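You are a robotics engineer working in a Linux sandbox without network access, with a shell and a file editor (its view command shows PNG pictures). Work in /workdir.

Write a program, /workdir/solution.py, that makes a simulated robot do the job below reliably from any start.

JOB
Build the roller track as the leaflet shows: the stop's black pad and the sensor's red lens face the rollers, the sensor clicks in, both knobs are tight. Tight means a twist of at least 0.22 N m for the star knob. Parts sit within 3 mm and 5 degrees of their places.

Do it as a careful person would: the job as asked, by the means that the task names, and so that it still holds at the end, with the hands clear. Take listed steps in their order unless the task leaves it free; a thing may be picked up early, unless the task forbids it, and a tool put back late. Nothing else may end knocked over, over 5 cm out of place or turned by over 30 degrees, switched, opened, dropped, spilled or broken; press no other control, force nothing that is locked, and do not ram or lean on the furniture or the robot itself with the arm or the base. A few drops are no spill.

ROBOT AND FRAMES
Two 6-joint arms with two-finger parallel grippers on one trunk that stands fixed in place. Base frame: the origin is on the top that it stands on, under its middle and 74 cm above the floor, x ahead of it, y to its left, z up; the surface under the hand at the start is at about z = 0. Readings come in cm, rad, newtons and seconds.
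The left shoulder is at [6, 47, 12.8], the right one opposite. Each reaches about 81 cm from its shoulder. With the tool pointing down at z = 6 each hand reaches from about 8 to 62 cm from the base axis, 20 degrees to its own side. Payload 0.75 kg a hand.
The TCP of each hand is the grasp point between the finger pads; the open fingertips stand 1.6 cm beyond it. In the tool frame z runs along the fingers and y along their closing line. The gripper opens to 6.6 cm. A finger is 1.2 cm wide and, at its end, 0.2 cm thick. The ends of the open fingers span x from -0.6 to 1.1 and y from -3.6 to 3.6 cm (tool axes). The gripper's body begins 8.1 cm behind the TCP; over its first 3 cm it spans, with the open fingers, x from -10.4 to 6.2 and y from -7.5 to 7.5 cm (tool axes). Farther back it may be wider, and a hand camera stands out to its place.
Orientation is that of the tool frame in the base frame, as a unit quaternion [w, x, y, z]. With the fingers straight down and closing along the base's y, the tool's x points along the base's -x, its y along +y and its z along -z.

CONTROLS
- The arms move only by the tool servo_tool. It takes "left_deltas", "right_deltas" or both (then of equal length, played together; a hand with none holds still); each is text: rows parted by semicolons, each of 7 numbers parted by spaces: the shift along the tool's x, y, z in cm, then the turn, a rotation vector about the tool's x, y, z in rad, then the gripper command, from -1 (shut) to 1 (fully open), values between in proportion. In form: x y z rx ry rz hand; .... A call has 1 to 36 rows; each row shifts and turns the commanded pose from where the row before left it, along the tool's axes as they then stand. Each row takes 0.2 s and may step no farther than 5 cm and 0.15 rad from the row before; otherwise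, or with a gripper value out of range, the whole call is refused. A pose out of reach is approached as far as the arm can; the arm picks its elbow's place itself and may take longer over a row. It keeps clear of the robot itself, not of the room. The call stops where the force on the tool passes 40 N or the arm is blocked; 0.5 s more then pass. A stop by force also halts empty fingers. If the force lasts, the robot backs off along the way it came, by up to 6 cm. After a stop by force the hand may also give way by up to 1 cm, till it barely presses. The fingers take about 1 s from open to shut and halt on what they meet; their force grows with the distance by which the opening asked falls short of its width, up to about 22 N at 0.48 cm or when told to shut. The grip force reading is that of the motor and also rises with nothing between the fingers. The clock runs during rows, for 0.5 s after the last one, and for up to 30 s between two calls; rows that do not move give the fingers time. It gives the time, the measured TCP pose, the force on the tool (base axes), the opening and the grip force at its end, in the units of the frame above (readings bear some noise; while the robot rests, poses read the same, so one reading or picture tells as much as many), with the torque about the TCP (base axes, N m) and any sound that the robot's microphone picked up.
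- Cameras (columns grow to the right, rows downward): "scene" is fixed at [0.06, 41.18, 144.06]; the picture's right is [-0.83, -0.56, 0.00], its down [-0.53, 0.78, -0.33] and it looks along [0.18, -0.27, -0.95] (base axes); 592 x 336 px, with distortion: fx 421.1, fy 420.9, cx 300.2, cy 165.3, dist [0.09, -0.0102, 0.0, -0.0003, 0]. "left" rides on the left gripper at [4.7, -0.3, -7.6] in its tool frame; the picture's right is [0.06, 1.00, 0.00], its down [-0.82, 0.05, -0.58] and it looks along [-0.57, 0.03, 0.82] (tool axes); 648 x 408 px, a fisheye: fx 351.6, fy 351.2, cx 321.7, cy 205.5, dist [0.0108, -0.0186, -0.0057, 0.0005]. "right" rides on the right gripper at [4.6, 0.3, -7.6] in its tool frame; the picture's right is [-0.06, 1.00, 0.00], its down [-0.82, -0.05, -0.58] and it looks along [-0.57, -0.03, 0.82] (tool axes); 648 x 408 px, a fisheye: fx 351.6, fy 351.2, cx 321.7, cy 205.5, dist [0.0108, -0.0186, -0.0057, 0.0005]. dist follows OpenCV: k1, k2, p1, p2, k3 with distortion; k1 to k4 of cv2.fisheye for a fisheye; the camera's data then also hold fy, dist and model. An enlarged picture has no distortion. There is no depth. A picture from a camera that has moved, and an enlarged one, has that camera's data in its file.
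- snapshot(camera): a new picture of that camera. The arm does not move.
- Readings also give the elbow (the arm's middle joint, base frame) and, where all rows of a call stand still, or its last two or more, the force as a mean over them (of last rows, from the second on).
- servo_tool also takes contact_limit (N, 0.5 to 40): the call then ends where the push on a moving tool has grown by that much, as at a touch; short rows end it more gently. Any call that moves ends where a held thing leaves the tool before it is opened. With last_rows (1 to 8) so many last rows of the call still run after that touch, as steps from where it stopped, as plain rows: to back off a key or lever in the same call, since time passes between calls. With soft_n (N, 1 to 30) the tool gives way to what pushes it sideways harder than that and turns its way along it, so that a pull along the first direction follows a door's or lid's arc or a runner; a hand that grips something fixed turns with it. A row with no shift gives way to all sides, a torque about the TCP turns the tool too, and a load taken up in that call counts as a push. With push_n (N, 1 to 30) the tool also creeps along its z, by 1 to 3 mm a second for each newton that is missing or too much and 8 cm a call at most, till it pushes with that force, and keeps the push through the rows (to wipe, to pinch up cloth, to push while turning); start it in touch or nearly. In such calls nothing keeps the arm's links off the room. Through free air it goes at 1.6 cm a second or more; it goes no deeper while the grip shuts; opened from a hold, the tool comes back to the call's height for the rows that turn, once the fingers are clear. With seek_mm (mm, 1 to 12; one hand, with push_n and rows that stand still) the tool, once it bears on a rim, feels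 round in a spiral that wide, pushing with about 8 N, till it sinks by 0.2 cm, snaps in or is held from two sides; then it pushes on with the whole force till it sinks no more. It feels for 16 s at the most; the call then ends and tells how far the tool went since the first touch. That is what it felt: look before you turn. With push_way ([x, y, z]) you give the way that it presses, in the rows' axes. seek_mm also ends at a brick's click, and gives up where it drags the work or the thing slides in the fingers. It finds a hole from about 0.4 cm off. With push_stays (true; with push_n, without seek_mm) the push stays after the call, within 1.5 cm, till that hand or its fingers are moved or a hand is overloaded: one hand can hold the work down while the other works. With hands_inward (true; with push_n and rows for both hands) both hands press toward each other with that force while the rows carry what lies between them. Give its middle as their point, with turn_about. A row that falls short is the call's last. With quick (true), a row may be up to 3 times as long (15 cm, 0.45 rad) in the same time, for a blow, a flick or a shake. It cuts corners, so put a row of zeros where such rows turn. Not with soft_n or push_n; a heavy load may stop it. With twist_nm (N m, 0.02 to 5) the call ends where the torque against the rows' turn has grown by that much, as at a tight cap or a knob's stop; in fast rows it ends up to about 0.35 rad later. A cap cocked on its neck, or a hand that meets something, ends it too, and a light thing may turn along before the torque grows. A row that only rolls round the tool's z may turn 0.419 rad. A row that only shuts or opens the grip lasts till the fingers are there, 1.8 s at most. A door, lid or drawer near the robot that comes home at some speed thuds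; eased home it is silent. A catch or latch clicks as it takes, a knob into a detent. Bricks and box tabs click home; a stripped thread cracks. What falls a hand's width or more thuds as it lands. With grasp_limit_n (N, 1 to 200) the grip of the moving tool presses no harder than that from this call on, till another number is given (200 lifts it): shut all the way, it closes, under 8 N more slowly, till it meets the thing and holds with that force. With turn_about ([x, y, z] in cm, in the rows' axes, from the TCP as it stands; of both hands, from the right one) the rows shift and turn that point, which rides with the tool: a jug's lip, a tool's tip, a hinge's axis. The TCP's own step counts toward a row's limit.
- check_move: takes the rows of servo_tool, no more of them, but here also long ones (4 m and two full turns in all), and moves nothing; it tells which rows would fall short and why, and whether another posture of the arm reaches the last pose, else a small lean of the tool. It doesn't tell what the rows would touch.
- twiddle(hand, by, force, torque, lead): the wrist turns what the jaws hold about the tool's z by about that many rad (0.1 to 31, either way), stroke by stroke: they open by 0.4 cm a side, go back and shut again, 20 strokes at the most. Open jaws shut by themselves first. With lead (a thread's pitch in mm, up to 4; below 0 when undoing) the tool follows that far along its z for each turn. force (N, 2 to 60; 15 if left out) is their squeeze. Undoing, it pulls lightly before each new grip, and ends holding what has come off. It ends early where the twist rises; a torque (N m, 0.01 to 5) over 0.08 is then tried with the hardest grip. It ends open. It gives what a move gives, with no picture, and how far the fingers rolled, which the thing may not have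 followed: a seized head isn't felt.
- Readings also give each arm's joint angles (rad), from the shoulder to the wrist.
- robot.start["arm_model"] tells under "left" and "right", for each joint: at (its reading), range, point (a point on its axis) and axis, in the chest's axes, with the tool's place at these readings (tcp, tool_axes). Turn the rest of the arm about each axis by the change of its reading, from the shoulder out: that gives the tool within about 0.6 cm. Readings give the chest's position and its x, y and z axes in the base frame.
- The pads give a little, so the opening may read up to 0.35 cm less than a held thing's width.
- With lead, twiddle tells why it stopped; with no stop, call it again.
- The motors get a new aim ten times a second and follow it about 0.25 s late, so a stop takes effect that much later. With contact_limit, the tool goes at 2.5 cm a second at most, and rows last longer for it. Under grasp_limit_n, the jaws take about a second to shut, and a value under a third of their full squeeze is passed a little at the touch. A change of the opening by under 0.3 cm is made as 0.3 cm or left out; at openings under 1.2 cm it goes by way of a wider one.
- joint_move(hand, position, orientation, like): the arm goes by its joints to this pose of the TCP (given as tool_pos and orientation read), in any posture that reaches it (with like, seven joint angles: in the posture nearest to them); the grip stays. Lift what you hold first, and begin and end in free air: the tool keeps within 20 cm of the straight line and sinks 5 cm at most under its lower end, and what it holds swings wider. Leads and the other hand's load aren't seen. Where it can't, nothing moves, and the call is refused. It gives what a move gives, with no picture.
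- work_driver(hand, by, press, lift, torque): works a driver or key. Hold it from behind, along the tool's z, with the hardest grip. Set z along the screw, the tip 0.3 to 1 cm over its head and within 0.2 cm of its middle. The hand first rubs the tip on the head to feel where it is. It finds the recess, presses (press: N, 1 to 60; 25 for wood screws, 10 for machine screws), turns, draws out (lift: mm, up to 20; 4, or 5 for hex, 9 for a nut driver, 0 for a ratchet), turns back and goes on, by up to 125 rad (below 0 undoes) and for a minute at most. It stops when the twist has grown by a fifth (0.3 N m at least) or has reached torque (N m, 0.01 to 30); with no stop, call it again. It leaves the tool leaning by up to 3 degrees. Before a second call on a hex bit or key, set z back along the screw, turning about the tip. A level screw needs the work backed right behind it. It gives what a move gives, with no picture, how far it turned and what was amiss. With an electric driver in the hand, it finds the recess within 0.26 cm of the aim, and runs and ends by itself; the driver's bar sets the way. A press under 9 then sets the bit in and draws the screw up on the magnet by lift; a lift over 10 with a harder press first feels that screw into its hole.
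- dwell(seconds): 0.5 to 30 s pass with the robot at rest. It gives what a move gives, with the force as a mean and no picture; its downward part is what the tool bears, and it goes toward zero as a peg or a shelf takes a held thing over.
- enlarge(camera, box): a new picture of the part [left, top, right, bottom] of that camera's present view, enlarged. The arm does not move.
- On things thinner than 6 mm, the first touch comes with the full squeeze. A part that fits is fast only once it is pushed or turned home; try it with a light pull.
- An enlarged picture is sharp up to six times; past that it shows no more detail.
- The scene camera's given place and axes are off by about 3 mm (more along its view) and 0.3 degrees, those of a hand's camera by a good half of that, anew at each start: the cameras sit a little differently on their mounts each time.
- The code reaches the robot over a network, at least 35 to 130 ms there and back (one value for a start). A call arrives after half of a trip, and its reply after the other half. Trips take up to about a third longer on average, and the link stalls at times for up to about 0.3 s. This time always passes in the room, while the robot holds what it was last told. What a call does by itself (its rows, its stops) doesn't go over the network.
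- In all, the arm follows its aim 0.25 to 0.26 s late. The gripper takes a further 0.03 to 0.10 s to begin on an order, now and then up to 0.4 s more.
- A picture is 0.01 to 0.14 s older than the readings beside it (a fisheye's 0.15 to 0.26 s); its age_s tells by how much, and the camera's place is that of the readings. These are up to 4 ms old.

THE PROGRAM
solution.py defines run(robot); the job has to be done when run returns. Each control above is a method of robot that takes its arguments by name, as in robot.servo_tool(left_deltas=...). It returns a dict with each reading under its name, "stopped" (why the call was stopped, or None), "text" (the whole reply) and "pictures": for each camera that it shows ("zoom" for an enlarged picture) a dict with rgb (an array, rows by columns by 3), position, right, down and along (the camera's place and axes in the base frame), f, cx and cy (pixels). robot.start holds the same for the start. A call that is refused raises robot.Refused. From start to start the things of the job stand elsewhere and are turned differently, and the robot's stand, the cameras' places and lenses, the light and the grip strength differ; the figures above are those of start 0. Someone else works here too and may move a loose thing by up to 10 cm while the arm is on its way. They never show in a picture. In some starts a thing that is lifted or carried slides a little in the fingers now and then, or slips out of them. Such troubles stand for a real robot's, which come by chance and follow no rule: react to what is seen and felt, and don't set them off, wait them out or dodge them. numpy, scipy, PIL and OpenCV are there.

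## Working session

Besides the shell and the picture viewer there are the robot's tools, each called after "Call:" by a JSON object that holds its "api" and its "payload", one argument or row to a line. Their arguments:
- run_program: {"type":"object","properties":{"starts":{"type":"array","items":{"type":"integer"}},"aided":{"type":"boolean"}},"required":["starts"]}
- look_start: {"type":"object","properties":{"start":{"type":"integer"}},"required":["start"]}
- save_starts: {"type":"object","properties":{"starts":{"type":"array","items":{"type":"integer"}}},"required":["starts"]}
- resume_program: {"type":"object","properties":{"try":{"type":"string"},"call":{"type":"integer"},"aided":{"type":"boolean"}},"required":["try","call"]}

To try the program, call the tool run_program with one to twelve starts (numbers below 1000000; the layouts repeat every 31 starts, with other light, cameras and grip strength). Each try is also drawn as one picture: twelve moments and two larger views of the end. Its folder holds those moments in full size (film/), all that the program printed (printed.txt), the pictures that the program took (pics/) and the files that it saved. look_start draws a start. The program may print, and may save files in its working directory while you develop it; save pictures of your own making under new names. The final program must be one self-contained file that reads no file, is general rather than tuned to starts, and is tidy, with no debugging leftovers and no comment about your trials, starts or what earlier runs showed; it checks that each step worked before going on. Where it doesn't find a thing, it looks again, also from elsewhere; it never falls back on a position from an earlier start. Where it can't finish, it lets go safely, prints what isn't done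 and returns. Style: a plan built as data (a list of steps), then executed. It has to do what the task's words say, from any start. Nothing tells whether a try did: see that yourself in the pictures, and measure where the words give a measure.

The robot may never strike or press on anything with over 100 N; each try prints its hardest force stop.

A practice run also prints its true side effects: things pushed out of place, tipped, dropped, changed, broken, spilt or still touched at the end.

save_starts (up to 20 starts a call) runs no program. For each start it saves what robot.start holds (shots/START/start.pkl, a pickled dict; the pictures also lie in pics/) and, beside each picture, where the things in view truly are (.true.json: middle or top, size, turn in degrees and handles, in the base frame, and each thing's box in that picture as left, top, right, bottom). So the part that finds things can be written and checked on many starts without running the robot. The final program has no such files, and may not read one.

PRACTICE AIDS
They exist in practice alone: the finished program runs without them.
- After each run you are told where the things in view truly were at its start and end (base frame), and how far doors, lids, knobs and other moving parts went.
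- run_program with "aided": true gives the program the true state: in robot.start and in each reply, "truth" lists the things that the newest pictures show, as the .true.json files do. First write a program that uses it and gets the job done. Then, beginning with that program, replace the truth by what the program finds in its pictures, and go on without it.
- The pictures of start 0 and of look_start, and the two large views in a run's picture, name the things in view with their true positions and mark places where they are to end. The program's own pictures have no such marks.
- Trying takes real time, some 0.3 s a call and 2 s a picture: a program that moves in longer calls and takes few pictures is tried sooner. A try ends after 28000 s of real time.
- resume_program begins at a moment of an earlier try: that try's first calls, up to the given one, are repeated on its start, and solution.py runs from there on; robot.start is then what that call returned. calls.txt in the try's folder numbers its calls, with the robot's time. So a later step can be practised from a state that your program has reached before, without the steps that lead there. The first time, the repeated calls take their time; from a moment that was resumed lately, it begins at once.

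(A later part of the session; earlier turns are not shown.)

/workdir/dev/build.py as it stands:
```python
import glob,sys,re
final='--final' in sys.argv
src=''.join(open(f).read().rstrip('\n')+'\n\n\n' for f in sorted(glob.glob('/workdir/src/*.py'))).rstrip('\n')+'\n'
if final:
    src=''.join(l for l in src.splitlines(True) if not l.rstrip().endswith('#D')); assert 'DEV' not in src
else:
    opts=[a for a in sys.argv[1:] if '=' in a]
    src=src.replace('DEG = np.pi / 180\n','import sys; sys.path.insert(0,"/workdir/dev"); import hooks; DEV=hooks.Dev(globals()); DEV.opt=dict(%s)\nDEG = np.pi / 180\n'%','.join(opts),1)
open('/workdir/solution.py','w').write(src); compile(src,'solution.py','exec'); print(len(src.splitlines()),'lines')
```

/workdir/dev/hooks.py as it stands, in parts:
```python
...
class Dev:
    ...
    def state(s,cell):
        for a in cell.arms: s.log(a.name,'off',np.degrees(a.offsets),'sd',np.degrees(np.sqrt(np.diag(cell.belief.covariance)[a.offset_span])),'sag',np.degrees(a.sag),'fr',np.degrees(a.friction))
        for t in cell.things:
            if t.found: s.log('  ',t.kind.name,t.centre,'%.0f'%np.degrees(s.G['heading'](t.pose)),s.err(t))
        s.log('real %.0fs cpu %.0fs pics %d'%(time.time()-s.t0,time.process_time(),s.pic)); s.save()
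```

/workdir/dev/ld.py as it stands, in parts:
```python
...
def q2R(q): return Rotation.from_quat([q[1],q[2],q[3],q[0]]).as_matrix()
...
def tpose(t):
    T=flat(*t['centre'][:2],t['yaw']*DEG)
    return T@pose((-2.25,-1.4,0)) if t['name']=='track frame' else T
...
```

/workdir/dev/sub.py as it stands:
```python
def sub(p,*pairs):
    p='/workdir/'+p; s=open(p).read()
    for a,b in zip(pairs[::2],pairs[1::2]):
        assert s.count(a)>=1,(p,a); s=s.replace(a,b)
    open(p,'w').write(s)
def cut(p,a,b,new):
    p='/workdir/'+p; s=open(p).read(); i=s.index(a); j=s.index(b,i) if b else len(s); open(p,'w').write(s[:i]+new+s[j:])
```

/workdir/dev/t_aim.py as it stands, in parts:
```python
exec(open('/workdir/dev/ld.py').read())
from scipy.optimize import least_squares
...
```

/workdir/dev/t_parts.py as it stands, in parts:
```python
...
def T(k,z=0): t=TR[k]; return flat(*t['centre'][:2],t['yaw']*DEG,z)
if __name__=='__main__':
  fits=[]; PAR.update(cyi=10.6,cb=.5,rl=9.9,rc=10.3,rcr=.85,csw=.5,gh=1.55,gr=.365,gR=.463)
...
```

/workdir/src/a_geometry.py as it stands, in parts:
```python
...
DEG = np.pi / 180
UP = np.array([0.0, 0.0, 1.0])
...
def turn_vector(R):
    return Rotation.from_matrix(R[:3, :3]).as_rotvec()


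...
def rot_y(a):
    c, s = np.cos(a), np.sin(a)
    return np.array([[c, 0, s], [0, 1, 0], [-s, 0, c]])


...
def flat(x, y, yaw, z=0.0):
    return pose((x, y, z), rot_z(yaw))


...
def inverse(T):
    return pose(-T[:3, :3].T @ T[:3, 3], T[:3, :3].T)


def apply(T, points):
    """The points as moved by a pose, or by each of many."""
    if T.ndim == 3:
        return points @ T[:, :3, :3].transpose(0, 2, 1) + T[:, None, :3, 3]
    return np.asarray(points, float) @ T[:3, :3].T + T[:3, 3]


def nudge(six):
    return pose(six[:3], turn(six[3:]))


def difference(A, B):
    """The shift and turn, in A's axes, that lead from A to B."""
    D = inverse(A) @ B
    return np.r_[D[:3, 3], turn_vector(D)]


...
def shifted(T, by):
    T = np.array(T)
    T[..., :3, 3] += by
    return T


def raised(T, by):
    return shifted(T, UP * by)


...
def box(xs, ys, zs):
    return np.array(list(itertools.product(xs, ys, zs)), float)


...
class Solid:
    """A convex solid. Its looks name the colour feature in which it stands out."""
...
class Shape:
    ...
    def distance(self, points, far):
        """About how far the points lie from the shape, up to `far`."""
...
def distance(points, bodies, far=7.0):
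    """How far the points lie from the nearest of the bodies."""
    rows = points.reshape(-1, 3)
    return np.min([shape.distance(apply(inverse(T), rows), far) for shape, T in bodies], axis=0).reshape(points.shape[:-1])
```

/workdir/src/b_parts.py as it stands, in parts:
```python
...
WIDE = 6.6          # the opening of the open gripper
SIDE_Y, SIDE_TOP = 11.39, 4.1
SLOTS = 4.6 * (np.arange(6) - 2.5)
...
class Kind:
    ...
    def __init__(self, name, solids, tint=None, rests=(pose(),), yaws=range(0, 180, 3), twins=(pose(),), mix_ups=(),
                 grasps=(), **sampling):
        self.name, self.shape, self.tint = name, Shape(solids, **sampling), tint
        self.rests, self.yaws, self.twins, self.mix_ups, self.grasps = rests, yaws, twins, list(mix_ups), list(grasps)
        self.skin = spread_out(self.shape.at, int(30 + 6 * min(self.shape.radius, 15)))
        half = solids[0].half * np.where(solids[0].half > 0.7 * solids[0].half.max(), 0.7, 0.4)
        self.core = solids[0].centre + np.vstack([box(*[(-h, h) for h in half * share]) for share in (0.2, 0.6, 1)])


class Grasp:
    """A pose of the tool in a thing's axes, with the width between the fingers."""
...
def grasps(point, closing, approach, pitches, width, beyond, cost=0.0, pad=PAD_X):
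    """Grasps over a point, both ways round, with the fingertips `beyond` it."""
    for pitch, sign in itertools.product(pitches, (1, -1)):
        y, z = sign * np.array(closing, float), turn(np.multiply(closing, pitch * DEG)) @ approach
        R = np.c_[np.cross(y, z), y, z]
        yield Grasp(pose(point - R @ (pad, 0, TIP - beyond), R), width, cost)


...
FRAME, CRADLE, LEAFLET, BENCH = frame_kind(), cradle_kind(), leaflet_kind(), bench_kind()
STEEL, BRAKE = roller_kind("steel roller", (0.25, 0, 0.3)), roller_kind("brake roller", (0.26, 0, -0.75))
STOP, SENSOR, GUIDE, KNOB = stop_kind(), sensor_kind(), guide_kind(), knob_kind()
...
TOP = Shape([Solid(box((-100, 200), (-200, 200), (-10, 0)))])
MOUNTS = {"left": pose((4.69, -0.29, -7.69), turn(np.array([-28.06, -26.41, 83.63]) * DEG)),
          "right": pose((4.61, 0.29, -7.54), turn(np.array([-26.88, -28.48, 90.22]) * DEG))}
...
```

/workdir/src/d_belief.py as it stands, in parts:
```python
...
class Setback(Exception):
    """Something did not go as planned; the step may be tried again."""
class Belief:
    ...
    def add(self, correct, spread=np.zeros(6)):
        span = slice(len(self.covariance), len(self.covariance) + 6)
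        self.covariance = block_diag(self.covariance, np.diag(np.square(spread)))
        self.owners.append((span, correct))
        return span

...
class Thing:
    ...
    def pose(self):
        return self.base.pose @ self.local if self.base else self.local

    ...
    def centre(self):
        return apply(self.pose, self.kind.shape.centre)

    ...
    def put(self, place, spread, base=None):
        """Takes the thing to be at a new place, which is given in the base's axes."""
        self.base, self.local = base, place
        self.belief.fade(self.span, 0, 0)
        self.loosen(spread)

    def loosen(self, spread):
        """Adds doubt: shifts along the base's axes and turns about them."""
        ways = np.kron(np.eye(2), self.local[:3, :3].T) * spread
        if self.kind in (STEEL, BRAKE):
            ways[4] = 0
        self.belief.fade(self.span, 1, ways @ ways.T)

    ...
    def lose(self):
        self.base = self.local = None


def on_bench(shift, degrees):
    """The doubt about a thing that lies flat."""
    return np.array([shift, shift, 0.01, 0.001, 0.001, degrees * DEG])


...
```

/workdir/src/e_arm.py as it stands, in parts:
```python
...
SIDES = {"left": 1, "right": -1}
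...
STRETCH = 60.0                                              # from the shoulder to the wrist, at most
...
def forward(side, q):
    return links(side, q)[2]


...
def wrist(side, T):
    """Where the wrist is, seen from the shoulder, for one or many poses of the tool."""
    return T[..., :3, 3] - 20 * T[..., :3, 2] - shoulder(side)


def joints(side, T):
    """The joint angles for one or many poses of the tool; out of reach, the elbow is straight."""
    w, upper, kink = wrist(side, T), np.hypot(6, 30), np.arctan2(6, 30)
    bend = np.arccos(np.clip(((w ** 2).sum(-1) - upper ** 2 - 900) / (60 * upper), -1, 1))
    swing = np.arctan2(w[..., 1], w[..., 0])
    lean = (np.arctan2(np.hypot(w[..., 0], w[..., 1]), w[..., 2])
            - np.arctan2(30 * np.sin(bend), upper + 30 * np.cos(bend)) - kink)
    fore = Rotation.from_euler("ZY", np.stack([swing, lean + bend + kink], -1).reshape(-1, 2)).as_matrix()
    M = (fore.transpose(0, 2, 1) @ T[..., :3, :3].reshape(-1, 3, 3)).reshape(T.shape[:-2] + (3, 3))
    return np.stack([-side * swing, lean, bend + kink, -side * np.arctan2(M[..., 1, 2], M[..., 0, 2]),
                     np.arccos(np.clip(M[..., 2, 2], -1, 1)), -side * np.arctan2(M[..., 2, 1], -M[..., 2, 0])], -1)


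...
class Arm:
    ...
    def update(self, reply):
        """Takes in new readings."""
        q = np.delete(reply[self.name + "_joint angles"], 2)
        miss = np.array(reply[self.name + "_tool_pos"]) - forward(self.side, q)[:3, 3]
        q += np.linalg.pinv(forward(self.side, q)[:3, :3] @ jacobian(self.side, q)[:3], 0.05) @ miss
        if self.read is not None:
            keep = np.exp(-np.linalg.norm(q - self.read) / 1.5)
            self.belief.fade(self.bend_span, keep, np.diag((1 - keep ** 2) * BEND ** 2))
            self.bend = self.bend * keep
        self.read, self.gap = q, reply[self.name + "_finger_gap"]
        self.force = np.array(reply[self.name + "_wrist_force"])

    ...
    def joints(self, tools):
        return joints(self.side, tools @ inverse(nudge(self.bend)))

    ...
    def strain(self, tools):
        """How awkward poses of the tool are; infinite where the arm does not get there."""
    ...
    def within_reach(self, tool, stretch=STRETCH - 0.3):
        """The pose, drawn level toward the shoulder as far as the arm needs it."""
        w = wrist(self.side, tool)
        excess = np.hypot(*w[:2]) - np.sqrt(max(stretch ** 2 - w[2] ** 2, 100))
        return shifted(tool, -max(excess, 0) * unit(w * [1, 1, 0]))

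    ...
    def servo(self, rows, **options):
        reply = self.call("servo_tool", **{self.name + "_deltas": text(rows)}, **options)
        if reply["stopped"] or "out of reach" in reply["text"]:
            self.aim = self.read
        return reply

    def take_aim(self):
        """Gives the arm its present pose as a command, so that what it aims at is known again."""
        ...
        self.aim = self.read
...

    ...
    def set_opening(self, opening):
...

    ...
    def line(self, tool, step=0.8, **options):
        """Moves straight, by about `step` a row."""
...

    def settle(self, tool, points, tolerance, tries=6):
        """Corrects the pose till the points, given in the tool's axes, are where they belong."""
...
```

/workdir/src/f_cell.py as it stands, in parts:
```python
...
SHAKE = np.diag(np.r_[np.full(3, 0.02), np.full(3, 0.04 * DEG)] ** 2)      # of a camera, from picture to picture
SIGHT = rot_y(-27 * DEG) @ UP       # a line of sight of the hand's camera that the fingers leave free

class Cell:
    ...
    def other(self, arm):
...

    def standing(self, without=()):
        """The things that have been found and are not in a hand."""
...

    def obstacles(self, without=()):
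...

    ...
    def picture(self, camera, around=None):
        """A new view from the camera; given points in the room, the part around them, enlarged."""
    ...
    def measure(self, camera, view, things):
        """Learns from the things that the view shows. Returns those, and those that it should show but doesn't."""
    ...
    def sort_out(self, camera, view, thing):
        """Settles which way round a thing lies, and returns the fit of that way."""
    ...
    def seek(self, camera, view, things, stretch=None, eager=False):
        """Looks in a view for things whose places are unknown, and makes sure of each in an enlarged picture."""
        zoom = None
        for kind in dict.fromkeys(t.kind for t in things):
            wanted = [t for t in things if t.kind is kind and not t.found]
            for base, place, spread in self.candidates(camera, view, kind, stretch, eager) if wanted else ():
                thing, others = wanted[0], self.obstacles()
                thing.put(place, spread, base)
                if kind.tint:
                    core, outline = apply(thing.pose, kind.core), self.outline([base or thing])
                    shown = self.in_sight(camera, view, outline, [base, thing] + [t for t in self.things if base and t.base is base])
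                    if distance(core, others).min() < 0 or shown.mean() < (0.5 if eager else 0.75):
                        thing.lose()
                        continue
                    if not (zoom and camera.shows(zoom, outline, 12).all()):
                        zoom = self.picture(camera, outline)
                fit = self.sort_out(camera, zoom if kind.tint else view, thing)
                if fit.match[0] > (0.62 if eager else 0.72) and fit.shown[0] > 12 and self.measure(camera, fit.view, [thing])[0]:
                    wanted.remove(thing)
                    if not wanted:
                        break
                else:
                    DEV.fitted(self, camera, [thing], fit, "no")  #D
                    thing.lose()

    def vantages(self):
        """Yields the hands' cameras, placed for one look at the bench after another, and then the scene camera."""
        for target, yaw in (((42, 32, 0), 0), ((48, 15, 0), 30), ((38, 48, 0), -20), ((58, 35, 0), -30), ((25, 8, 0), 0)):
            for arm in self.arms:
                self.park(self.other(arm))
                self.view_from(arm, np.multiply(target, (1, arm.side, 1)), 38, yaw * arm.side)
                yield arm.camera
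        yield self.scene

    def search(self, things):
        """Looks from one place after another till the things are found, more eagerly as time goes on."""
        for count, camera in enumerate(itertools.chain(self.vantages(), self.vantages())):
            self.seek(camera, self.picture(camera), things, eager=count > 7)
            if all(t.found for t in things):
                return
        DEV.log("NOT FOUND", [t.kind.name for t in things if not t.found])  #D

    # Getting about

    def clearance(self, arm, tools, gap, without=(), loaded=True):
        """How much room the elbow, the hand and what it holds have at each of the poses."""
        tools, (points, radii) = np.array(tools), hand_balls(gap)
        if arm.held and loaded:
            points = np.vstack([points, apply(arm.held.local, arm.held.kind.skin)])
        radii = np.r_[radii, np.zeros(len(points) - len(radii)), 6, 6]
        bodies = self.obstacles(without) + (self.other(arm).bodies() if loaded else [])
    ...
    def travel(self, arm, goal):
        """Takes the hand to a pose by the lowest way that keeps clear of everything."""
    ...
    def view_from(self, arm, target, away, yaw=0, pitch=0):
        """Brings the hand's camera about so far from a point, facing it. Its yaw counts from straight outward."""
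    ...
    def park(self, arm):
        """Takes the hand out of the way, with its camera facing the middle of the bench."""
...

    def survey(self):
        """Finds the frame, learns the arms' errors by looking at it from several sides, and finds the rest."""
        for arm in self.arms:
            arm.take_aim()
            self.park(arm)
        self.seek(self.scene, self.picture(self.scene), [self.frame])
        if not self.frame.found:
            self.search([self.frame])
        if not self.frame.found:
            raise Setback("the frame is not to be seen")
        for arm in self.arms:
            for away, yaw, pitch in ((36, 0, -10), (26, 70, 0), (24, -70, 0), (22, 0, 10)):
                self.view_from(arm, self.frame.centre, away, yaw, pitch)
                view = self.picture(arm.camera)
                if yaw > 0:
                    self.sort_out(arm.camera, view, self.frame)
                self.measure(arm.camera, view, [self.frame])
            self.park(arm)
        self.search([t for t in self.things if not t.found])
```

View /workdir/pics/a.png

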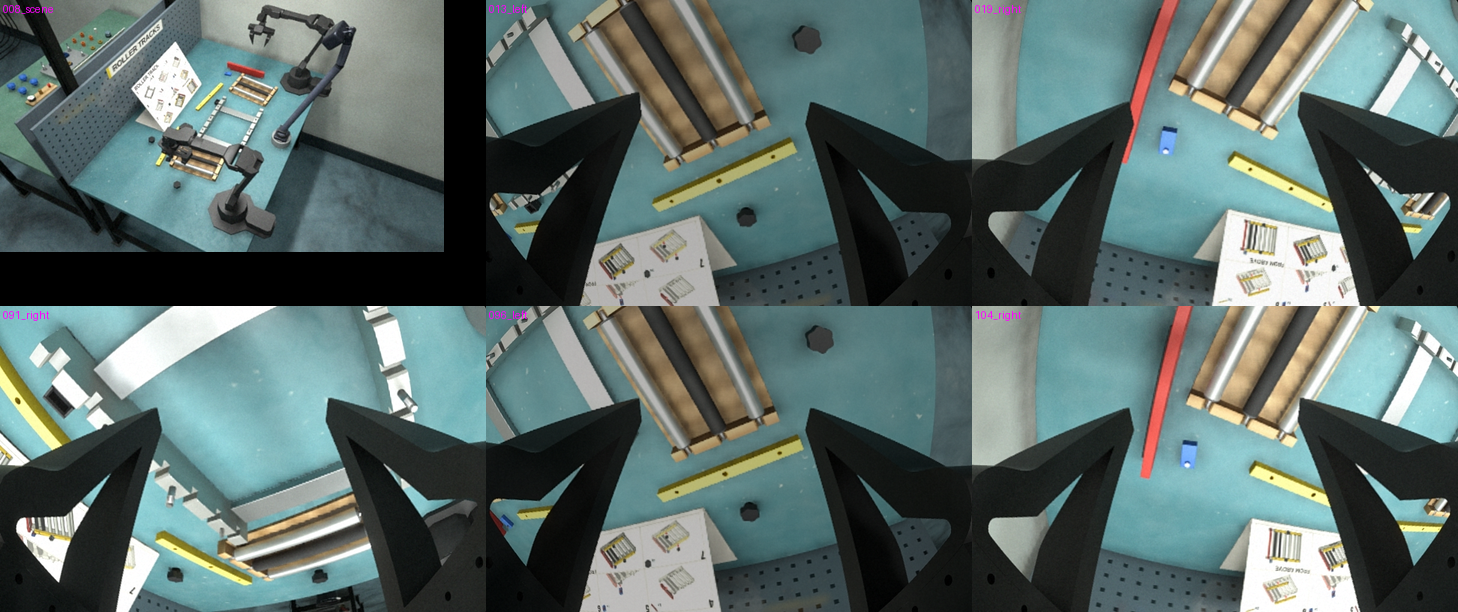

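```bash
cd /workdir; python3 - <<'E'
import sys; sys.path.insert(0,'dev')
from sub import *
sub('src/f_cell.py','rot_y(-27 * DEG)','rot_y(-22 * DEG)','(0.5 if eager else 0.75)','(0.35 if eager else 0.55)')
cut('src/f_cell.py','    def vantages(','    # Getting about','''    def vantages(self, targets):
        """Yields the scene camera, then the hands' cameras as they look at one target after another on their sides."""
        for arm in self.arms:
            self.park(arm)
        yield self.scene
        for x, y in targets:
            for arm in self.arms:
                self.park(self.other(arm))
                self.view_from(arm, np.array([x, y * arm.side, 0]), 44, pitch=-10)
                yield arm.camera
        yield self.scene

    def search(self, things, targets=((32, 31), (50, 32), (52, 8), (32, 48), (30, 5))):
        """Looks from one place after another till the things are found; the second time round it asks for less."""
        for eager in (False, True):
            for camera in self.vantages(targets):
                self.seek(camera, self.picture(camera), things, eager=eager)
                if all(t.found for t in things):
                    return
        DEV.log("NOT FOUND", [t.kind.name for t in things if not t.found])  #D

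''')
sub('src/f_cell.py','''            self.park(arm)
        self.seek(self.scene, self.picture(self.scene), [self.frame])
        if not self.frame.found:
            self.search([self.frame])
''','''        self.search([self.frame], ((30, 0), (26, 6), (34, -6)))
''','((36, 0, -10), (26, 70, 0), (24, -70, 0), (22, 0, 10))','((38, 0, -10), (28, 70, 0), (28, -70, 0), (24, 0, 10))')
E
cat > src/g_planner.py <<'E'
# --------------------------------------------------------------------------------------
# Choosing the hand, the grasp, and where to set a part down if it has to be taken anew
# --------------------------------------------------------------------------------------

SLACK = 1.5         # how much wider than a part the fingers open around it
REGRASP = 9.0       # the cost of setting a part down and taking it again


class Transfer:
    """One carry of a part: by which arm, in which grasp, and to which pose (None for its seat)."""

    def __init__(self, arm, grasp, spot):
        self.arm, self.grasp, self.spot = arm, grasp, spot


def free_spots(cell, thing):
    """Poses in which the thing could rest on the bench, and a cost for how cramped each is."""
    kind, others = thing.kind, cell.obstacles([thing])[1:] + [(BENCH_FRONT, pose())]
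    places = box(np.arange(10, 60, 2.5), np.arange(-40, 41, 2.5), (0.6,))
    places = places[distance(places, others) > 3] * (1, 1, 0)
    yaws = (0,) if kind is KNOB else range(0, 360, 20 if kind is SENSOR else 15)
    turned = np.array([flat(0, 0, yaw * DEG) @ rest for yaw in yaws for rest in kind.rests[:kind.steady]])
    spots = np.array([shifted(turned, place) for place in places]).reshape(-1, 4, 4)
    room = distance(apply(spots, kind.skin[:16 if kind.shape.radius < 5 else 60]), others, 5).min(axis=1)
    return spots[room > 1.6], 6 / room[room > 1.6]


def plan_transfer(cell, thing, seat):
    """The first carry of the cheapest chain of carries that brings the thing to its seat."""
    kind, holder = thing.kind, thing.base if thing.base in cell.arms else None
    goals = np.array([cell.frame.pose @ seat.pose @ twin for twin in kind.twins])
    options = [(arm, grasp) for arm in cell.arms for grasp in kind.grasps]
    if holder:
        options.append((holder, Grasp(inverse(thing.local), holder.gap, 0)))

    def cheapest(spots, cramped, most):
        places = np.concatenate([[thing.pose], goals, spots])
        is_goal = (np.arange(len(places)) > 0) & (np.arange(len(places)) <= len(goals))
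        lifts = np.where(is_goal, seat.gates[0] + 0.7, 2.5)[:, None] * UP
        costs = np.array([arm.strain(shifted(places @ grasp.pose, lifts)) + grasp.cost for arm, grasp in options]).T
        for k, (arm, grasp) in enumerate(options):
            costs[is_goal, k] += np.where(-(goals @ grasp.pose)[:, 2, 2] < np.cos(seat.lean), np.inf, 0)
        if holder:
            costs[0] = np.inf
            costs[0, -1] = 0
        stay = np.r_[np.inf, np.full(len(goals), np.inf), REGRASP + cramped]
        checked = set()
        for _ in range(400):
            values = [np.where(is_goal, 0, np.inf)]
            onward = [(costs + values[0][:, None]).min(axis=0)]
            for _ in range(2 if len(spots) else 0):
                values.append(np.where(is_goal, 0, stay + (costs + onward[-1]).min(axis=1)))
                onward.append((costs + values[-1][:, None]).min(axis=0))
            if not (costs[0] + onward[-1]).min() < most:
                return None
            chain, at = [], 0
            while not is_goal[at]:
                k = (costs[at] + onward.pop()).argmin()
                chain += [(at, k), ((costs[:, k] + values.pop()).argmin(), k)]
                at = chain[-1][0]
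            for at, k in set(chain[1:] if holder else chain) - checked:
                arm, grasp = options[k]
                tools = [places[at] @ grasp.pose @ pose((0, 0, -back)) for back in (0, 1.5, 3.5)]
                if cell.clearance(arm, tools, grasp.width + SLACK, [thing], loaded=False).min() < 0.08:
                    costs[at, k] = np.inf
                checked.add((at, k))
            if all(np.isfinite(costs[link]) for link in chain):
                at, k = chain[1]
                DEV.log("plan", kind.name, [(options[k][0].name, int(k), "%.0f" % costs[at, k], places[at][:2, 3].round().tolist()) for at, k in chain])  #D
                return Transfer(*options[k], None if is_goal[at] else places[at])

    transfer = cheapest(np.zeros((0, 4, 4)), [], REGRASP) or cheapest(*free_spots(cell, thing), np.inf)
    if not transfer:
        raise Setback(f"no way is seen to bring the {kind.name} to its place")
    return transfer
E
cat > src/h_skills.py <<'E'
# --------------------------------------------------------------------------------------
# Taking, setting down and fitting parts
# --------------------------------------------------------------------------------------

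IN_FINGERS = np.r_[0.2, 0.04, 0.2, 1 * DEG, 2 * DEG, 0.7 * DEG]      # the doubt about a part just grasped


class Seat:
    """A part's pose on the frame.

    `gates` are the heights above it at which the part may catch on its way in, `aim` is how
    closely it has to be lined up, and `lean` how far the hand may lean while it puts it there.
    """

    def __init__(self, place, gates, aim, lean=55 * DEG):
        self.pose, self.gates, self.aim, self.lean = place, gates, aim, lean


def find_again(cell, arm, view, things):
    """Finds things that are no longer where they were: first near there in the view, then anywhere."""
    for thing in things:
        if thing.found:
            middle = thing.centre[:2]
            for rider in [t for t in cell.things if t.base is thing] + [thing]:
                rider.lose()
            cell.seek(arm.camera, view, [thing], (middle - 14, middle + 14), eager=True)
    cell.seek(arm.camera, view, [t for t in cell.things if t.kind in (STEEL, BRAKE) and not t.found])
    if not all(t.found for t in things):
        cell.search([t for t in cell.things if not t.found])


def inspect(cell, arm, thing, shift):
    """Looks at a thing and its neighbours with the hand's camera. It is a setback if any has moved off."""
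    outline = cell.outline([thing])
    group = [t for t in cell.standing() if t.kind.tint and (t.base is None or t is thing)
             and (t is thing or distance(outline, [t.body]).min() < 6)]
    for member in [t for t in group if t.base is None and t is not cell.frame]:
        member.loosen(on_bench(shift, shift * 40 / member.kind.shape.radius))
    view = cell.picture(arm.camera)
    before = thing.pose
    if thing.kind.mix_ups and shift > 0.3:
        cell.sort_out(arm.camera, view, thing)
    seen, missed = cell.measure(arm.camera, view, group)
    if missed or thing not in seen:
        find_again(cell, arm, view, missed or [thing])
        raise Setback(f"the {(missed or [thing])[0].kind.name} is not where it was")
    return np.linalg.norm(difference(before, thing.pose)[3:]) < 8 * DEG


def pick(cell, thing, seat):
    """Takes a thing up in the way that suits its seat, and returns the arm that holds it."""
    transfer = plan_transfer(cell, thing, seat)
    arm, grasp = transfer.arm, transfer.grasp
    cell.park(cell.other(arm))
    arm.set_opening(WIDE)
    cell.travel(arm, arm.within_reach(raised(thing.pose @ grasp.pose @ pose((0, 0, -8)), 3)))
    if not inspect(cell, arm, thing, 0.4):
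        return pick(cell, thing, seat)
    cell.travel(arm, arm.within_reach(thing.pose @ grasp.pose @ pose((0, 0, -4))))
    inspect(cell, arm, thing, 0.1)
    tool = thing.pose @ grasp.pose
    arm.set_opening(grasp.width + SLACK)
    arm.line(arm.within_reach(tool @ pose((0, 0, -2.5)), STRETCH))
    arm.line(tool)
    arm.settle(tool, box((-3, 3), (0,), (0,)), 0.14, 4)
    before = inverse(arm.pose) @ thing.pose
    arm.set_opening(0)
    DEV.log("GRIP", thing.kind.name, arm.gap, difference(tool, arm.pose) / ([1] * 3 + [DEG] * 3))  #D
    if abs(arm.gap - grasp.width + 0.12) > 0.4:
        arm.set_opening(min(grasp.width + 2 * SLACK, WIDE))
        withdraw(arm)
        raise Setback(f"the {thing.kind.name} was not grasped")
    # The pads centre the thing between them and square it up; the rest stays as it was seen.
    off = difference(pose(), before @ grasp.pose) * (1, 0, 1, 0, 1, 0)
    thing.put(nudge(off) @ inverse(grasp.pose), IN_FINGERS, arm)
    arm.held = thing
    arm.line(arm.within_reach(raised(arm.pose, 1.5), STRETCH + 0.3), 0.5)
    arm.line(arm.within_reach(raised(arm.pose, 3)))
    return arm


def withdraw(arm, by=4.0):
    """Draws the open fingers back from what they are around."""
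    for share in (0.5, 0.5):
        arm.line(arm.within_reach(arm.pose @ pose((0, 0, -by * share)), STRETCH + 0.3))


def release(arm, place, spread, base=None):
    thing, arm.held = arm.held, None
    arm.set_opening(min(arm.gap + SLACK, WIDE))
    thing.put(place, spread, base)
    withdraw(arm)
    arm.set_opening(WIDE)


def tool_for(arm, place, height=0.0):
    """The pose of the tool that has the held thing so high above a place."""
    return raised(place, height) @ inverse(arm.held.local)


def sight_load(cell, arm, cameras):
    """Measures how the thing sits in the fingers, and where the frame is beside it."""
    thing = arm.held
    thing.loosen(IN_FINGERS * (1, 0, 1, 0, 1, 0))
    for camera in cameras:
        view = cell.picture(camera, None if camera is arm.camera else cell.outline([thing]))
        cell.measure(camera, view, [thing, cell.frame])
    DEV.log("inhand", thing.local[:3, 3], turn_vector(thing.local) / DEG, "sd", np.sqrt(np.diag(cell.belief.covariance)[thing.span]) / ([1] * 3 + [DEG] * 3))  #D


def set_down(cell, arm, spot):
    cell.travel(arm, arm.within_reach(tool_for(arm, spot, 3)))
    sight_load(cell, arm, [arm.camera, cell.scene])
    arm.line(arm.within_reach(tool_for(arm, spot, 1), STRETCH))
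    arm.settle(tool_for(arm, spot, 1), apply(arm.held.local, arm.held.kind.skin[:8]), 0.2, 3)
    arm.line(tool_for(arm, spot, -0.2), 0.4, free=False)
    release(arm, spot, on_bench(0.3, 4))


def bring(cell, thing, seat):
    """Gets the thing into a hand that can put it on its seat, and returns that hand's arm."""
    for _ in range(4):
        arm = thing.base if thing.base in cell.arms else pick(cell, thing, seat)
        spot = plan_transfer(cell, thing, seat).spot
        if spot is None:
            return arm
        set_down(cell, arm, spot)
    raise Setback(f"the {thing.kind.name} does not come into a fit grasp")


def line_up(cell, arm, seat):
    """Holds the part just over its seat. Returns the seat's pose on the frame, turned as the part will lie."""
    thing, top = arm.held, seat.gates[0]
    places = np.array([seat.pose @ twin for twin in thing.kind.twins])
    place = places[arm.strain(tool_for(arm, cell.frame.pose @ places, top + 0.6)).argmin()]
    cell.travel(arm, arm.within_reach(tool_for(arm, cell.frame.pose @ place, top + 2)))
    cell.frame.loosen(on_bench(0.05, 0.15))
    sight_load(cell, arm, [arm.camera, cell.scene, cell.other(arm).camera])
    tool = tool_for(arm, cell.frame.pose @ place, top + 0.5)
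    arm.line(tool)
    arm.settle(tool, apply(thing.local, thing.kind.skin[:8]), seat.aim)
    return place


def height(cell, thing, place):
    """How high the thing is above a place on the frame."""
    return thing.centre[2] - apply(cell.frame.pose @ place, thing.kind.shape.centre)[2]


def lower(cell, arm, seat, place):
    """Lowers the part through its gates, feeling about where it catches."""
    thing = arm.held
    for gate in seat.gates:
        goal = cell.frame.pose @ place
        arm.line(tool_for(arm, goal, max(gate - 0.6, -0.1)), 0.3, free=False)
        DEV.log("gate", gate, difference(goal, thing.pose) / ([1] * 3 + [DEG] * 3), arm.force)  #D
        if height(cell, thing, place) > gate - 0.25:
            DEV.log("CAUGHT")  #D
            arm.servo([np.r_[np.zeros(6), arm.grip]] * 2, push_n=8, seek_mm=4, push_way=(-arm.pose[2, :3]).tolist())
            DEV.log("sought", difference(goal, thing.pose) / ([1] * 3 + [DEG] * 3), arm.force, (arm.aim - arm.read) / DEG)  #D
            arm.aim = arm.read
    arm.line(tool_for(arm, cell.frame.pose @ place, -0.2), 0.3, free=False)
    DEV.log("down", difference(cell.frame.pose @ place, thing.pose) / ([1] * 3 + [DEG] * 3), arm.force)  #D


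def check_seated(cell, arm, thing, place):
    """Looks whether a part that has been let go lies on its seat."""
    cell.frame.loosen(on_bench(0.1, 0.3))
    cell.travel(arm, arm.within_reach(raised(arm.pose, 5)))
    seen, _ = cell.measure(arm.camera, cell.picture(arm.camera), [thing, cell.frame])
    off = np.abs(apply(thing.local, thing.kind.skin) - apply(place, thing.kind.skin)).max(axis=0)
    DEV.log("SEATED?", thing.kind.name, thing in seen, off, thing.local[:3, 3])  #D
    return thing in seen and (off < 0.35).all()


def fit_part(cell, thing, seat):
    arm = bring(cell, thing, seat)
    place = line_up(cell, arm, seat)
    lower(cell, arm, seat, place)
    release(arm, place, np.r_[0.15, 0.15, 0.3, 1.5 * DEG, 1.5 * DEG, 0.7 * DEG], cell.frame)
    return check_seated(cell, arm, thing, place)
E
cat > src/z_plan.py <<'E'
def run(robot):
    cell = Cell(robot)
    try:
        cell.survey()
        DEV.state(cell)
        steps = [(STEEL if k < 4 else BRAKE, Seat(pose((x, 0, 3.4)), [1.05], 0.15)) for k, x in enumerate(SLOTS)]
        steps += [(STOP, Seat(pose((16.3, 0, 1.45)), [2.65, 1.15], 0.09))]
        steps += [(SENSOR, Seat(pose((13.7, 14.1, 1.6)), [1.8], 0.09))]
        steps += [(GUIDE, Seat(pose((0, y, 4.1)), [2.32, 1.21], 0.08)) for y in (SIDE_Y, -SIDE_Y)]
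        steps += [(KNOB, Seat(pose((0, y, 5.67)), [0.75], 0.08, 8 * DEG)) for y in (SIDE_Y, -SIDE_Y)]
        for k in DEV.opt["steps"]:
            kind, seat = steps[k]
            for attempt in range(3):
                free = [t for t in cell.things if t.kind is kind and t.found and t.base is not cell.frame]
                thing = min(free, key=lambda t: np.linalg.norm(t.centre - (cell.frame.pose @ seat.pose)[:3, 3]) * (t.base not in cell.arms))
                DEV.log("==== STEP", k, kind.name)
                try:
                    fit_part(cell, thing, seat)
                    break
                except Setback as setback:
                    DEV.log("SETBACK", setback)
    finally:
        DEV.state(cell)
E
python3 - <<'E'
import sys; sys.path.insert(0,'/workdir/dev')
from sub import *
sub('src/b_parts.py','MOUNTS = {','BENCH_FRONT = Shape([Solid(box((-20, 5), (-200, 200), (0, 5)))])       # nothing is set down there\nMOUNTS = {',
 '''        self.skin =''','''        self.steady = len(rests)\n        self.skin =''')
E
python3 dev/build.py 'steps=[0,1,2,3,4,5]'
```

```text
1595 lines
```

Call:
{"api": "run_program", "payload": {
  "starts": [3],
  "aided": true
}}

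```text
start 3: the program crashed; ended at 91 s after 47 calls; force stops 0; side effects: none; picture: runs/012_start3/film.png
truly, at the start (base frame, cm): track frame middle [33.4, 2.1, 3.2], turned -91.0 degrees; steel roller middle [36.9, 36.5, 2.2], turned -96.0 degrees; steel roller middle [31.7, -19.2, 2.2], turned -88.0 degrees; steel roller middle [35.8, 25.3, 2.2], turned -96.0 degrees; steel roller middle [32.1, -30.4, 2.2], turned -88.0 degrees; brake roller middle [36.4, 30.9, 2.2], turned -96.0 degrees; brake roller middle [31.9, -24.8, 2.2], turned -88.0 degrees; end stop middle [34.6, -47.3, 2.5], turned -83.0 degrees; guide rail middle [54.3, 26.2, 0.8], turned -85.0 degrees; guide rail middle [54.5, -7.2, 0.8], turned -95.0 degrees; star knob middle [37.5, 51.8, 1.3], turned -20.0 degrees; star knob middle [62.7, 37.5, 1.3], turned 93.0 degrees; photo sensor middle [56.2, -29.4, 1.0], turned 133.0 degrees; roller cradle middle [31.9, -24.9, 1.3], turned -88.0 degrees; roller cradle middle [36.3, 30.8, 1.3], turned -96.0 degrees; leaflet middle [68.7, -2.6, 13.3], turned -92.0 degrees
truly, at the end (base frame, cm): track frame middle [33.4, 2.1, 3.2], turned -91.0 degrees; steel roller middle [36.9, 36.5, 2.2], turned -96.0 degrees; steel roller middle [31.7, -19.2, 2.2], turned -88.0 degrees; steel roller middle [35.8, 25.3, 2.2], turned -96.0 degrees; steel roller middle [32.1, -30.4, 2.2], turned -88.0 degrees; brake roller middle [36.4, 30.9, 2.2], turned -96.0 degrees; brake roller middle [31.9, -24.8, 2.2], turned -88.0 degrees; end stop middle [34.6, -47.3, 2.5], turned -83.0 degrees; guide rail middle [54.3, 26.2, 0.8], turned -85.0 degrees; guide rail middle [54.5, -7.2, 0.8], turned -95.0 degrees; star knob middle [37.5,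 51.8, 1.3], turned -20.0 degrees; star knob middle [62.7, 37.5, 1.3], turned 93.0 degrees; photo sensor middle [56.2, -29.4, 1.0], turned 133.0 degrees; roller cradle middle [36.3, 30.8, 1.3], turned -96.0 degrees; roller cradle middle [31.9, -24.9, 1.3], turned -88.0 degrees
Traceback (most recent call last):
  File "solution.py", line 1590, in run
    fit_part(cell, thing, seat)
    ~~~~~~~~^^^^^^^^^^^^^^^^^^^
  File "solution.py", line 1566, in fit_part
    arm = bring(cell, thing, seat)
  File "solution.py", line 1512, in bring
    arm = thing.base if thing.base in cell.arms else pick(cell, thing, seat)
                                                     ~~~~^^^^^^^^^^^^^^^^^^^
  File "solution.py", line 1441, in pick
    transfer = plan_transfer(cell, thing, seat)
  File "solution.py", line 1384, in plan_transfer
    transfer = cheapest(np.zeros((0, 4, 4)), [], REGRASP) or cheapest(*free_spots(cell, thing), np.inf)
               ~~~~~~~~^^^^^^^^^^^^^^^^^^^^^^^^^^^^^^^^^^
  File "solution.py", line 1358, in cheapest
    stay = np.r_[np.inf, np.full(len(goals), np.inf), REGRASP + cramped]
                                                      ~~~~~~~~^~~~~~~~~
TypeError: unsupported operand type(s) for +: 'float' and 'list'
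```

```bash
cd /workdir; sed -i 's/cheapest(np.zeros((0, 4, 4)), \[\], REGRASP)/cheapest(np.zeros((0, 4, 4)), np.zeros(0), REGRASP)/' src/g_planner.py
cat > dev/mock.py <<'E'
exec(open('/workdir/dev/ld.py').read())
import io,traceback
NAMES={'track frame':FRAME,'roller cradle':CRADLE,'steel roller':STEEL,'brake roller':BRAKE,'end stop':STOP,'guide rail':GUIDE,'star knob':KNOB,'photo sensor':SENSOR,'leaflet':LEAFLET}
class Mock:
    class Refused(Exception): pass
    def __init__(s,st):
        s.start=pickle.load(open(f'/workdir/shots/{st}/start.pkl','rb')); s.t=0; s.cell=None; s.n=0
        s.C={h:forward(d,np.delete(s.start[h+'_joint angles'],2)) for h,d in SIDES.items()}; s.gap={h:6.6 for h in SIDES}
    def reply(s,text=''):
        r={'t':s.t,'stopped':None,'text':text}; s.n+=1
        for h,d in SIDES.items():
            q=joints(d,s.C[h]); r[h+'_joint angles']=np.insert(q,2,0); r[h+'_tool_pos']=forward(d,q)[:3,3]; r[h+'_finger_gap']=s.gap[h]; r[h+'_wrist_force']=[0,0,0]; r[h+'_ft_torque']=[0,0,0]
        return r
    def dwell(s,seconds): s.t+=seconds; return s.reply()
    def joint_move(s,hand,position,orientation,like): s.C[hand]=pose(position,q2R(orientation)); return s.reply()
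    def twiddle(s,hand,**k): s.gap[hand]=4.1; return s.reply(TW)
    def servo_tool(s,**k):
        for h,d in SIDES.items():
            if h+'_deltas' not in k: continue
            rows=np.array([[float(v) for v in r.split()] for r in k[h+'_deltas'].split(';')]); assert len(rows)<=36
            for r in rows:
                assert np.linalg.norm(r[:3])<5 and np.linalg.norm(r[3:6])<.15,r
                s.C[h]=s.C[h]@nudge(r); s.t+=.2
                if np.linalg.norm(wrist(d,s.C[h]))>60.55: return s.reply('out of reach')
            g=(r[6]+1)*3.3
            if g>0: s.gap[h]=g
            elif s.gap[h]>0:
                a=[a for a in s.cell.arms if a.name==h][0]
                if not a.held:
                    t=min(s.cell.standing(),key=lambda t:np.linalg.norm(t.centre-a.pose[:3,3])*(1 if t.kind.grasps else 99)-(3 if t.kind is GUIDE else 0)); s.gap[h]=t.kind.grasps[0].width-.1
        s.t+=.5; return s.reply('click')
TW='the twist rose'
def setup(st,rng=None):
    TR=json.load(open(f'/workdir/shots/{st}/pics/000_scene.true.json'))['things']; R=Mock(st)
    def survey(c):
        R.cell=c
        for a in c.arms: a.sag*=0; a.friction*=0; a.take_aim()
        for a in c.arms: c.park(a)
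        for t in TR:
            K=NAMES[t['name']]; T=tpose(t); x=[x for x in c.things if x.kind is K and not x.found][0]
            if K in(STEEL,BRAKE): T=raised(T,2.2)
            if K is SENSOR: T=T@K.rests[0]
            if K is LEAFLET: T=T@flat(0,0,np.pi/2)
            if rng is not None and K is not LEAFLET: T=shifted(T,np.r_[rng.normal(0,.1,2),0])
            x.put(T,np.zeros(6))
        for x in c.things:
            if x.kind is LEAFLET and not x.found: x.put(flat(69,0,0),np.zeros(6))
            if x.kind is BENCH: x.put(flat(80,c.frame.centre[1]-63,0),np.zeros(6))
    Cell.survey=survey; Cell.picture=lambda *a,**k:None; Cell.measure=lambda s,c,v,t,*a,**k:(list(t),[]); Cell.sort_out=lambda *a,**k:None
    return R
if __name__=='__main__':
  for st in map(int,sys.argv[1:]):
    DEV.f=io.StringIO(); DEV.calls=0; DEV.opt={'steps':range(12)}; DEV.save=lambda:None; t0=time.time(); R=setup(st)
    try: run(R)
    except Exception: print(st); traceback.print_exc(limit=-3)
    L=DEV.f.getvalue(); open(f'/tmp/mock{st}.log','w').write(L)
    P=[l.split(' ',2)[2] for l in L.split('\n') if ' plan ' in l]
    import re
    out=[]; 
    for blk in L.split('==== STEP')[1:]:
        p=[l for l in blk.split('\n') if ' plan ' in l][:1]
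        e=re.findall(r"\('(\w)\w+', \d+, '(\w+)'",p[0]) if p else []
        out.append('/'.join(a[0].upper()+a[1]+'+'+b[1] for a,b in zip(e[::2],e[1::2]))+('!' if 'SETBACK' in blk else ''))
    print(st,'%.0fs %d calls cpu %.0f'%(R.t,R.n,time.time()-t0),' '.join(out),set(re.findall('SETBACK (.*)',L)))
E
python3 dev/mock.py 0 1 2 3 4 5 6 7 > /tmp/m1 2>&1 & python3 dev/mock.py 8 9 10 11 12 13 14 15 > /tmp/m2 2>&1; wait; cat /tmp/m1 /tmp/m2 | cut -c1-330 | head -60
```

```text
Traceback (most recent call last):
  File "/workdir/src/a_geometry.py", line 69, in nudge
    return pose(six[:3], turn(six[3:]))
                         ~~~~^^^^^^^^^
  File "/workdir/src/a_geometry.py", line 27, in turn
    return Rotation.from_rotvec(np.array(vector, float)).as_matrix()
           ~~~~~~~~~~~~~~~~~~~~^^^^^^^^^^^^^^^^^^^^^^^^^
  File "scipy/spatial/transform/_rotation.pyx", line 1280, in scipy.spatial.transform._rotation.Rotation.from_rotvec
ValueError: Expected `rot_vec` to have shape (3,) or (N, 3), got (4,)
Traceback (most recent call last):
  File "/workdir/src/a_geometry.py", line 69, in nudge
    return pose(six[:3], turn(six[3:]))
                         ~~~~^^^^^^^^^
  File "/workdir/src/a_geometry.py", line 27, in turn
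    return Rotation.from_rotvec(np.array(vector, float)).as_matrix()
           ~~~~~~~~~~~~~~~~~~~~^^^^^^^^^^^^^^^^^^^^^^^^^
  File "scipy/spatial/transform/_rotation.pyx", line 1280, in scipy.spatial.transform._rotation.Rotation.from_rotvec
ValueError: Expected `rot_vec` to have shape (3,) or (N, 3), got (4,)
Traceback (most recent call last):
  File "/workdir/src/a_geometry.py", line 69, in nudge
    return pose(six[:3], turn(six[3:]))
                         ~~~~^^^^^^^^^
  File "/workdir/src/a_geometry.py", line 27, in turn
    return Rotation.from_rotvec(np.array(vector, float)).as_matrix()
           ~~~~~~~~~~~~~~~~~~~~^^^^^^^^^^^^^^^^^^^^^^^^^
  File "scipy/spatial/transform/_rotation.pyx", line 1280, in scipy.spatial.transform._rotation.Rotation.from_rotvec
ValueError: Expected `rot_vec` to have shape (3,) or (N, 3), got (4,)
Traceback (most recent call last):
  File "/workdir/src/a_geometry.py", line 69, in nudge
    return pose(six[:3], turn(six[3:]))
                         ~~~~^^^^^^^^^
  File "/workdir/src/a_geometry.py", line 27, in turn
    return Rotation.from_rotvec(np.array(vector, float)).as_matrix()
           ~~~~~~~~~~~~~~~~~~~~^^^^^^^^^^^^^^^^^^^^^^^^^
  File "scipy/spatial/transform/_rotation.pyx", line 1280, in scipy.spatial.transform._rotation.Rotation.from_rotvec
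ValueError: Expected `rot_vec` to have shape (3,) or (N, 3), got (4,)
Traceback (most recent call last):
  File "/workdir/src/a_geometry.py", line 69, in nudge
    return pose(six[:3], turn(six[3:]))
                         ~~~~^^^^^^^^^
  File "/workdir/src/a_geometry.py", line 27, in turn
    return Rotation.from_rotvec(np.array(vector, float)).as_matrix()
           ~~~~~~~~~~~~~~~~~~~~^^^^^^^^^^^^^^^^^^^^^^^^^
  File "scipy/spatial/transform/_rotation.pyx", line 1280, in scipy.spatial.transform._rotation.Rotation.from_rotvec
ValueError: Expected `rot_vec` to have shape (3,) or (N, 3), got (4,)
Traceback (most recent call last):
  File "/workdir/src/a_geometry.py", line 69, in nudge
    return pose(six[:3], turn(six[3:]))
                         ~~~~^^^^^^^^^
  File "/workdir/src/a_geometry.py", line 27, in turn
    return Rotation.from_rotvec(np.array(vector, float)).as_matrix()
           ~~~~~~~~~~~~~~~~~~~~^^^^^^^^^^^^^^^^^^^^^^^^^
  File "scipy/spatial/transform/_rotation.pyx", line 1280, in scipy.spatial.transform._rotation.Rotation.from_rotvec
ValueError: Expected `rot_vec` to have shape (3,) or (N, 3), got (4,)
Traceback (most recent call last):
  File "/workdir/src/a_geometry.py", line 69, in nudge
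    return pose(six[:3], turn(six[3:]))
                         ~~~~^^^^^^^^^
  File "/workdir/src/a_geometry.py", line 27, in turn
    return Rotation.from_rotvec(np.array(vector, float)).as_matrix()
```

```bash
cd /workdir; sed -i 's/s.C\[h\]@nudge(r);/s.C[h]@nudge(r[:6]);/' dev/mock.py; cat > dev/mockall.sh <<'E'
cd /workdir; export OMP_NUM_THREADS=1 OPENBLAS_NUM_THREADS=1
timeout 500 python3 dev/mock.py 0 1 2 3 4 5 6 7 > /tmp/m1 2>&1 & timeout 500 python3 dev/mock.py 8 9 10 11 12 13 14 15 > /tmp/m2 2>&1; wait; cat /tmp/m1 /tmp/m2 | cut -c1-330 | head -${1:-24}
E
bash dev/mockall.sh
```

```text
0 478s 240 calls cpu 3 L0+0 L0+0 R0+0 R0+0 R0+0 L0+0 R0+0 R6+6/R0+0 L0+0 R4+3 L0+0 L1+0 set()
1 569s 273 calls cpu 6 L0+0 R0+0 L0+0 R0+0 R0+0 L0+0 R1+1 R1+0/L6+8! L6+8! L6+8! R3+4/L2+1 L0+3 L0+0 L0+0/R5+3/R0+0 {'the left hand cannot get there'}
2 414s 206 calls cpu 10 L0+0 L0+0 R0+0 R0+0 R0+0 L0+0 R0+0 ! ! ! R1+2 L0+0 L1+0 L0+0 {'no way is seen to bring the sensor to its place'}
3 482s 230 calls cpu 5 L0+0 L0+0 R0+1 R0+0 R0+0 L0+1 R0+0 R2+0/L5+6/R0+0! L5+6/R0+0! L5+6/R0+0! R3+3 L0+0 L1+2 L0+0 {'the left hand cannot get there'}
4 511s 248 calls cpu 6 L0+0 R0+0 L1+0 R0+0 L0+1 R0+0 R0+0 R1+2/R5+9! R5+9! R5+9! R0+0 L0+0 L0+0/R0+0 L0+0 {'the right hand cannot get there'}
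5 473s 238 calls cpu 14 L0+0 L0+0 R0+0 R0+0 R0+0 L0+0/R0+0 R0+0 ! ! ! L1+4 R0+0 L0+0/R0+0 L4+0 {'no way is seen to bring the sensor to its place'}
6 559s 263 calls cpu 5 R0+0 L0+0 R0+0 L0+0 R0+1 L0+0 R1+0/L3+1 R0+0/L4+8 L0+0 R4+3 L0+0 L0+0 set()
7 538s 273 calls cpu 8 L0+0 L0+0 R0+0 R0+0 R0+0 L0+0/R0+0 R0+0 R6+6/R0+0 R0+0 L2+0 L0+0/R0+0 L0+0 set()
Traceback (most recent call last):
  File "/workdir/dev/mock.py", line 54, in <module>
    try: run(R)
         ~~~^^^
  File "/workdir/src/z_plan.py", line 15, in run
    thing = min(free, key=lambda t: np.linalg.norm(t.centre - (cell.frame.pose @ seat.pose)[:3, 3]) * (t.base not in cell.arms))
ValueError: min() iterable argument is empty
8 368s 187 calls cpu 9 L0+0 L0+0 R0+1 R1+1 R0+0 L0+1 R0+0 ! ! ! R3+5 L0+0 L0+2 L6+0! L6+0! L6+0! {'the left hand cannot get there', 'no way is seen to bring the sensor to its place'}
9 473s 239 calls cpu 3 L0+0 L0+0 R0+1 R0+0 R0+0 L0+0 R1+0 R5+6/R0+0 L3+3 L0+0 L0+0 L0+0 set()
10 452s 224 calls cpu 6 L0+0 L0+0 R0+1 R0+0 R0+0 L0+0 R0+0 R0+0/L5+6/R0+1! L5+6/R0+1! L5+6/R0+1! R4+4 L0+0 L0+2 L2+0 {'the left hand cannot get there'}
11 534s 272 calls cpu 7 L0+0 L0+0 R0+0 R0+0 R0+0 L0+0/R0+0 R0+0 R5+6/R0+0 R0+0 L0+0 L1+1/R0+0 L1+0 set()
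12 558s 265 calls cpu 5 R0+0 L0+0 R0+0 L0+1 R0+0 L1+2 R1+0 R5+6/L0+0 L0+0 R0+0 L0+0 L1+1/R1+0 set()
13 493s 242 calls cpu 4 L0+1 R0+0 L0+0 R1+0 R0+0 L0+0 R2+0 R6+11 R3+1 L0+0 L1+0/R0+0 L0+0 set()
14 505s 245 calls cpu 5 L0+0 R0+0 L1+0 R0+0 R0+0 L0+0 R2+0 R4+1/L6+8! L6+8! L6+8! L0+0 R1+1 L0+0 L1+1/R1+0 {'the left hand cannot get there'}
15
15 311s 162 calls cpu 4 L0+0 L0+0 R0+0 R0+0 R0+0 L1+4 R1+0 R0+0/R7+5! {'the right hand cannot get there'}
```

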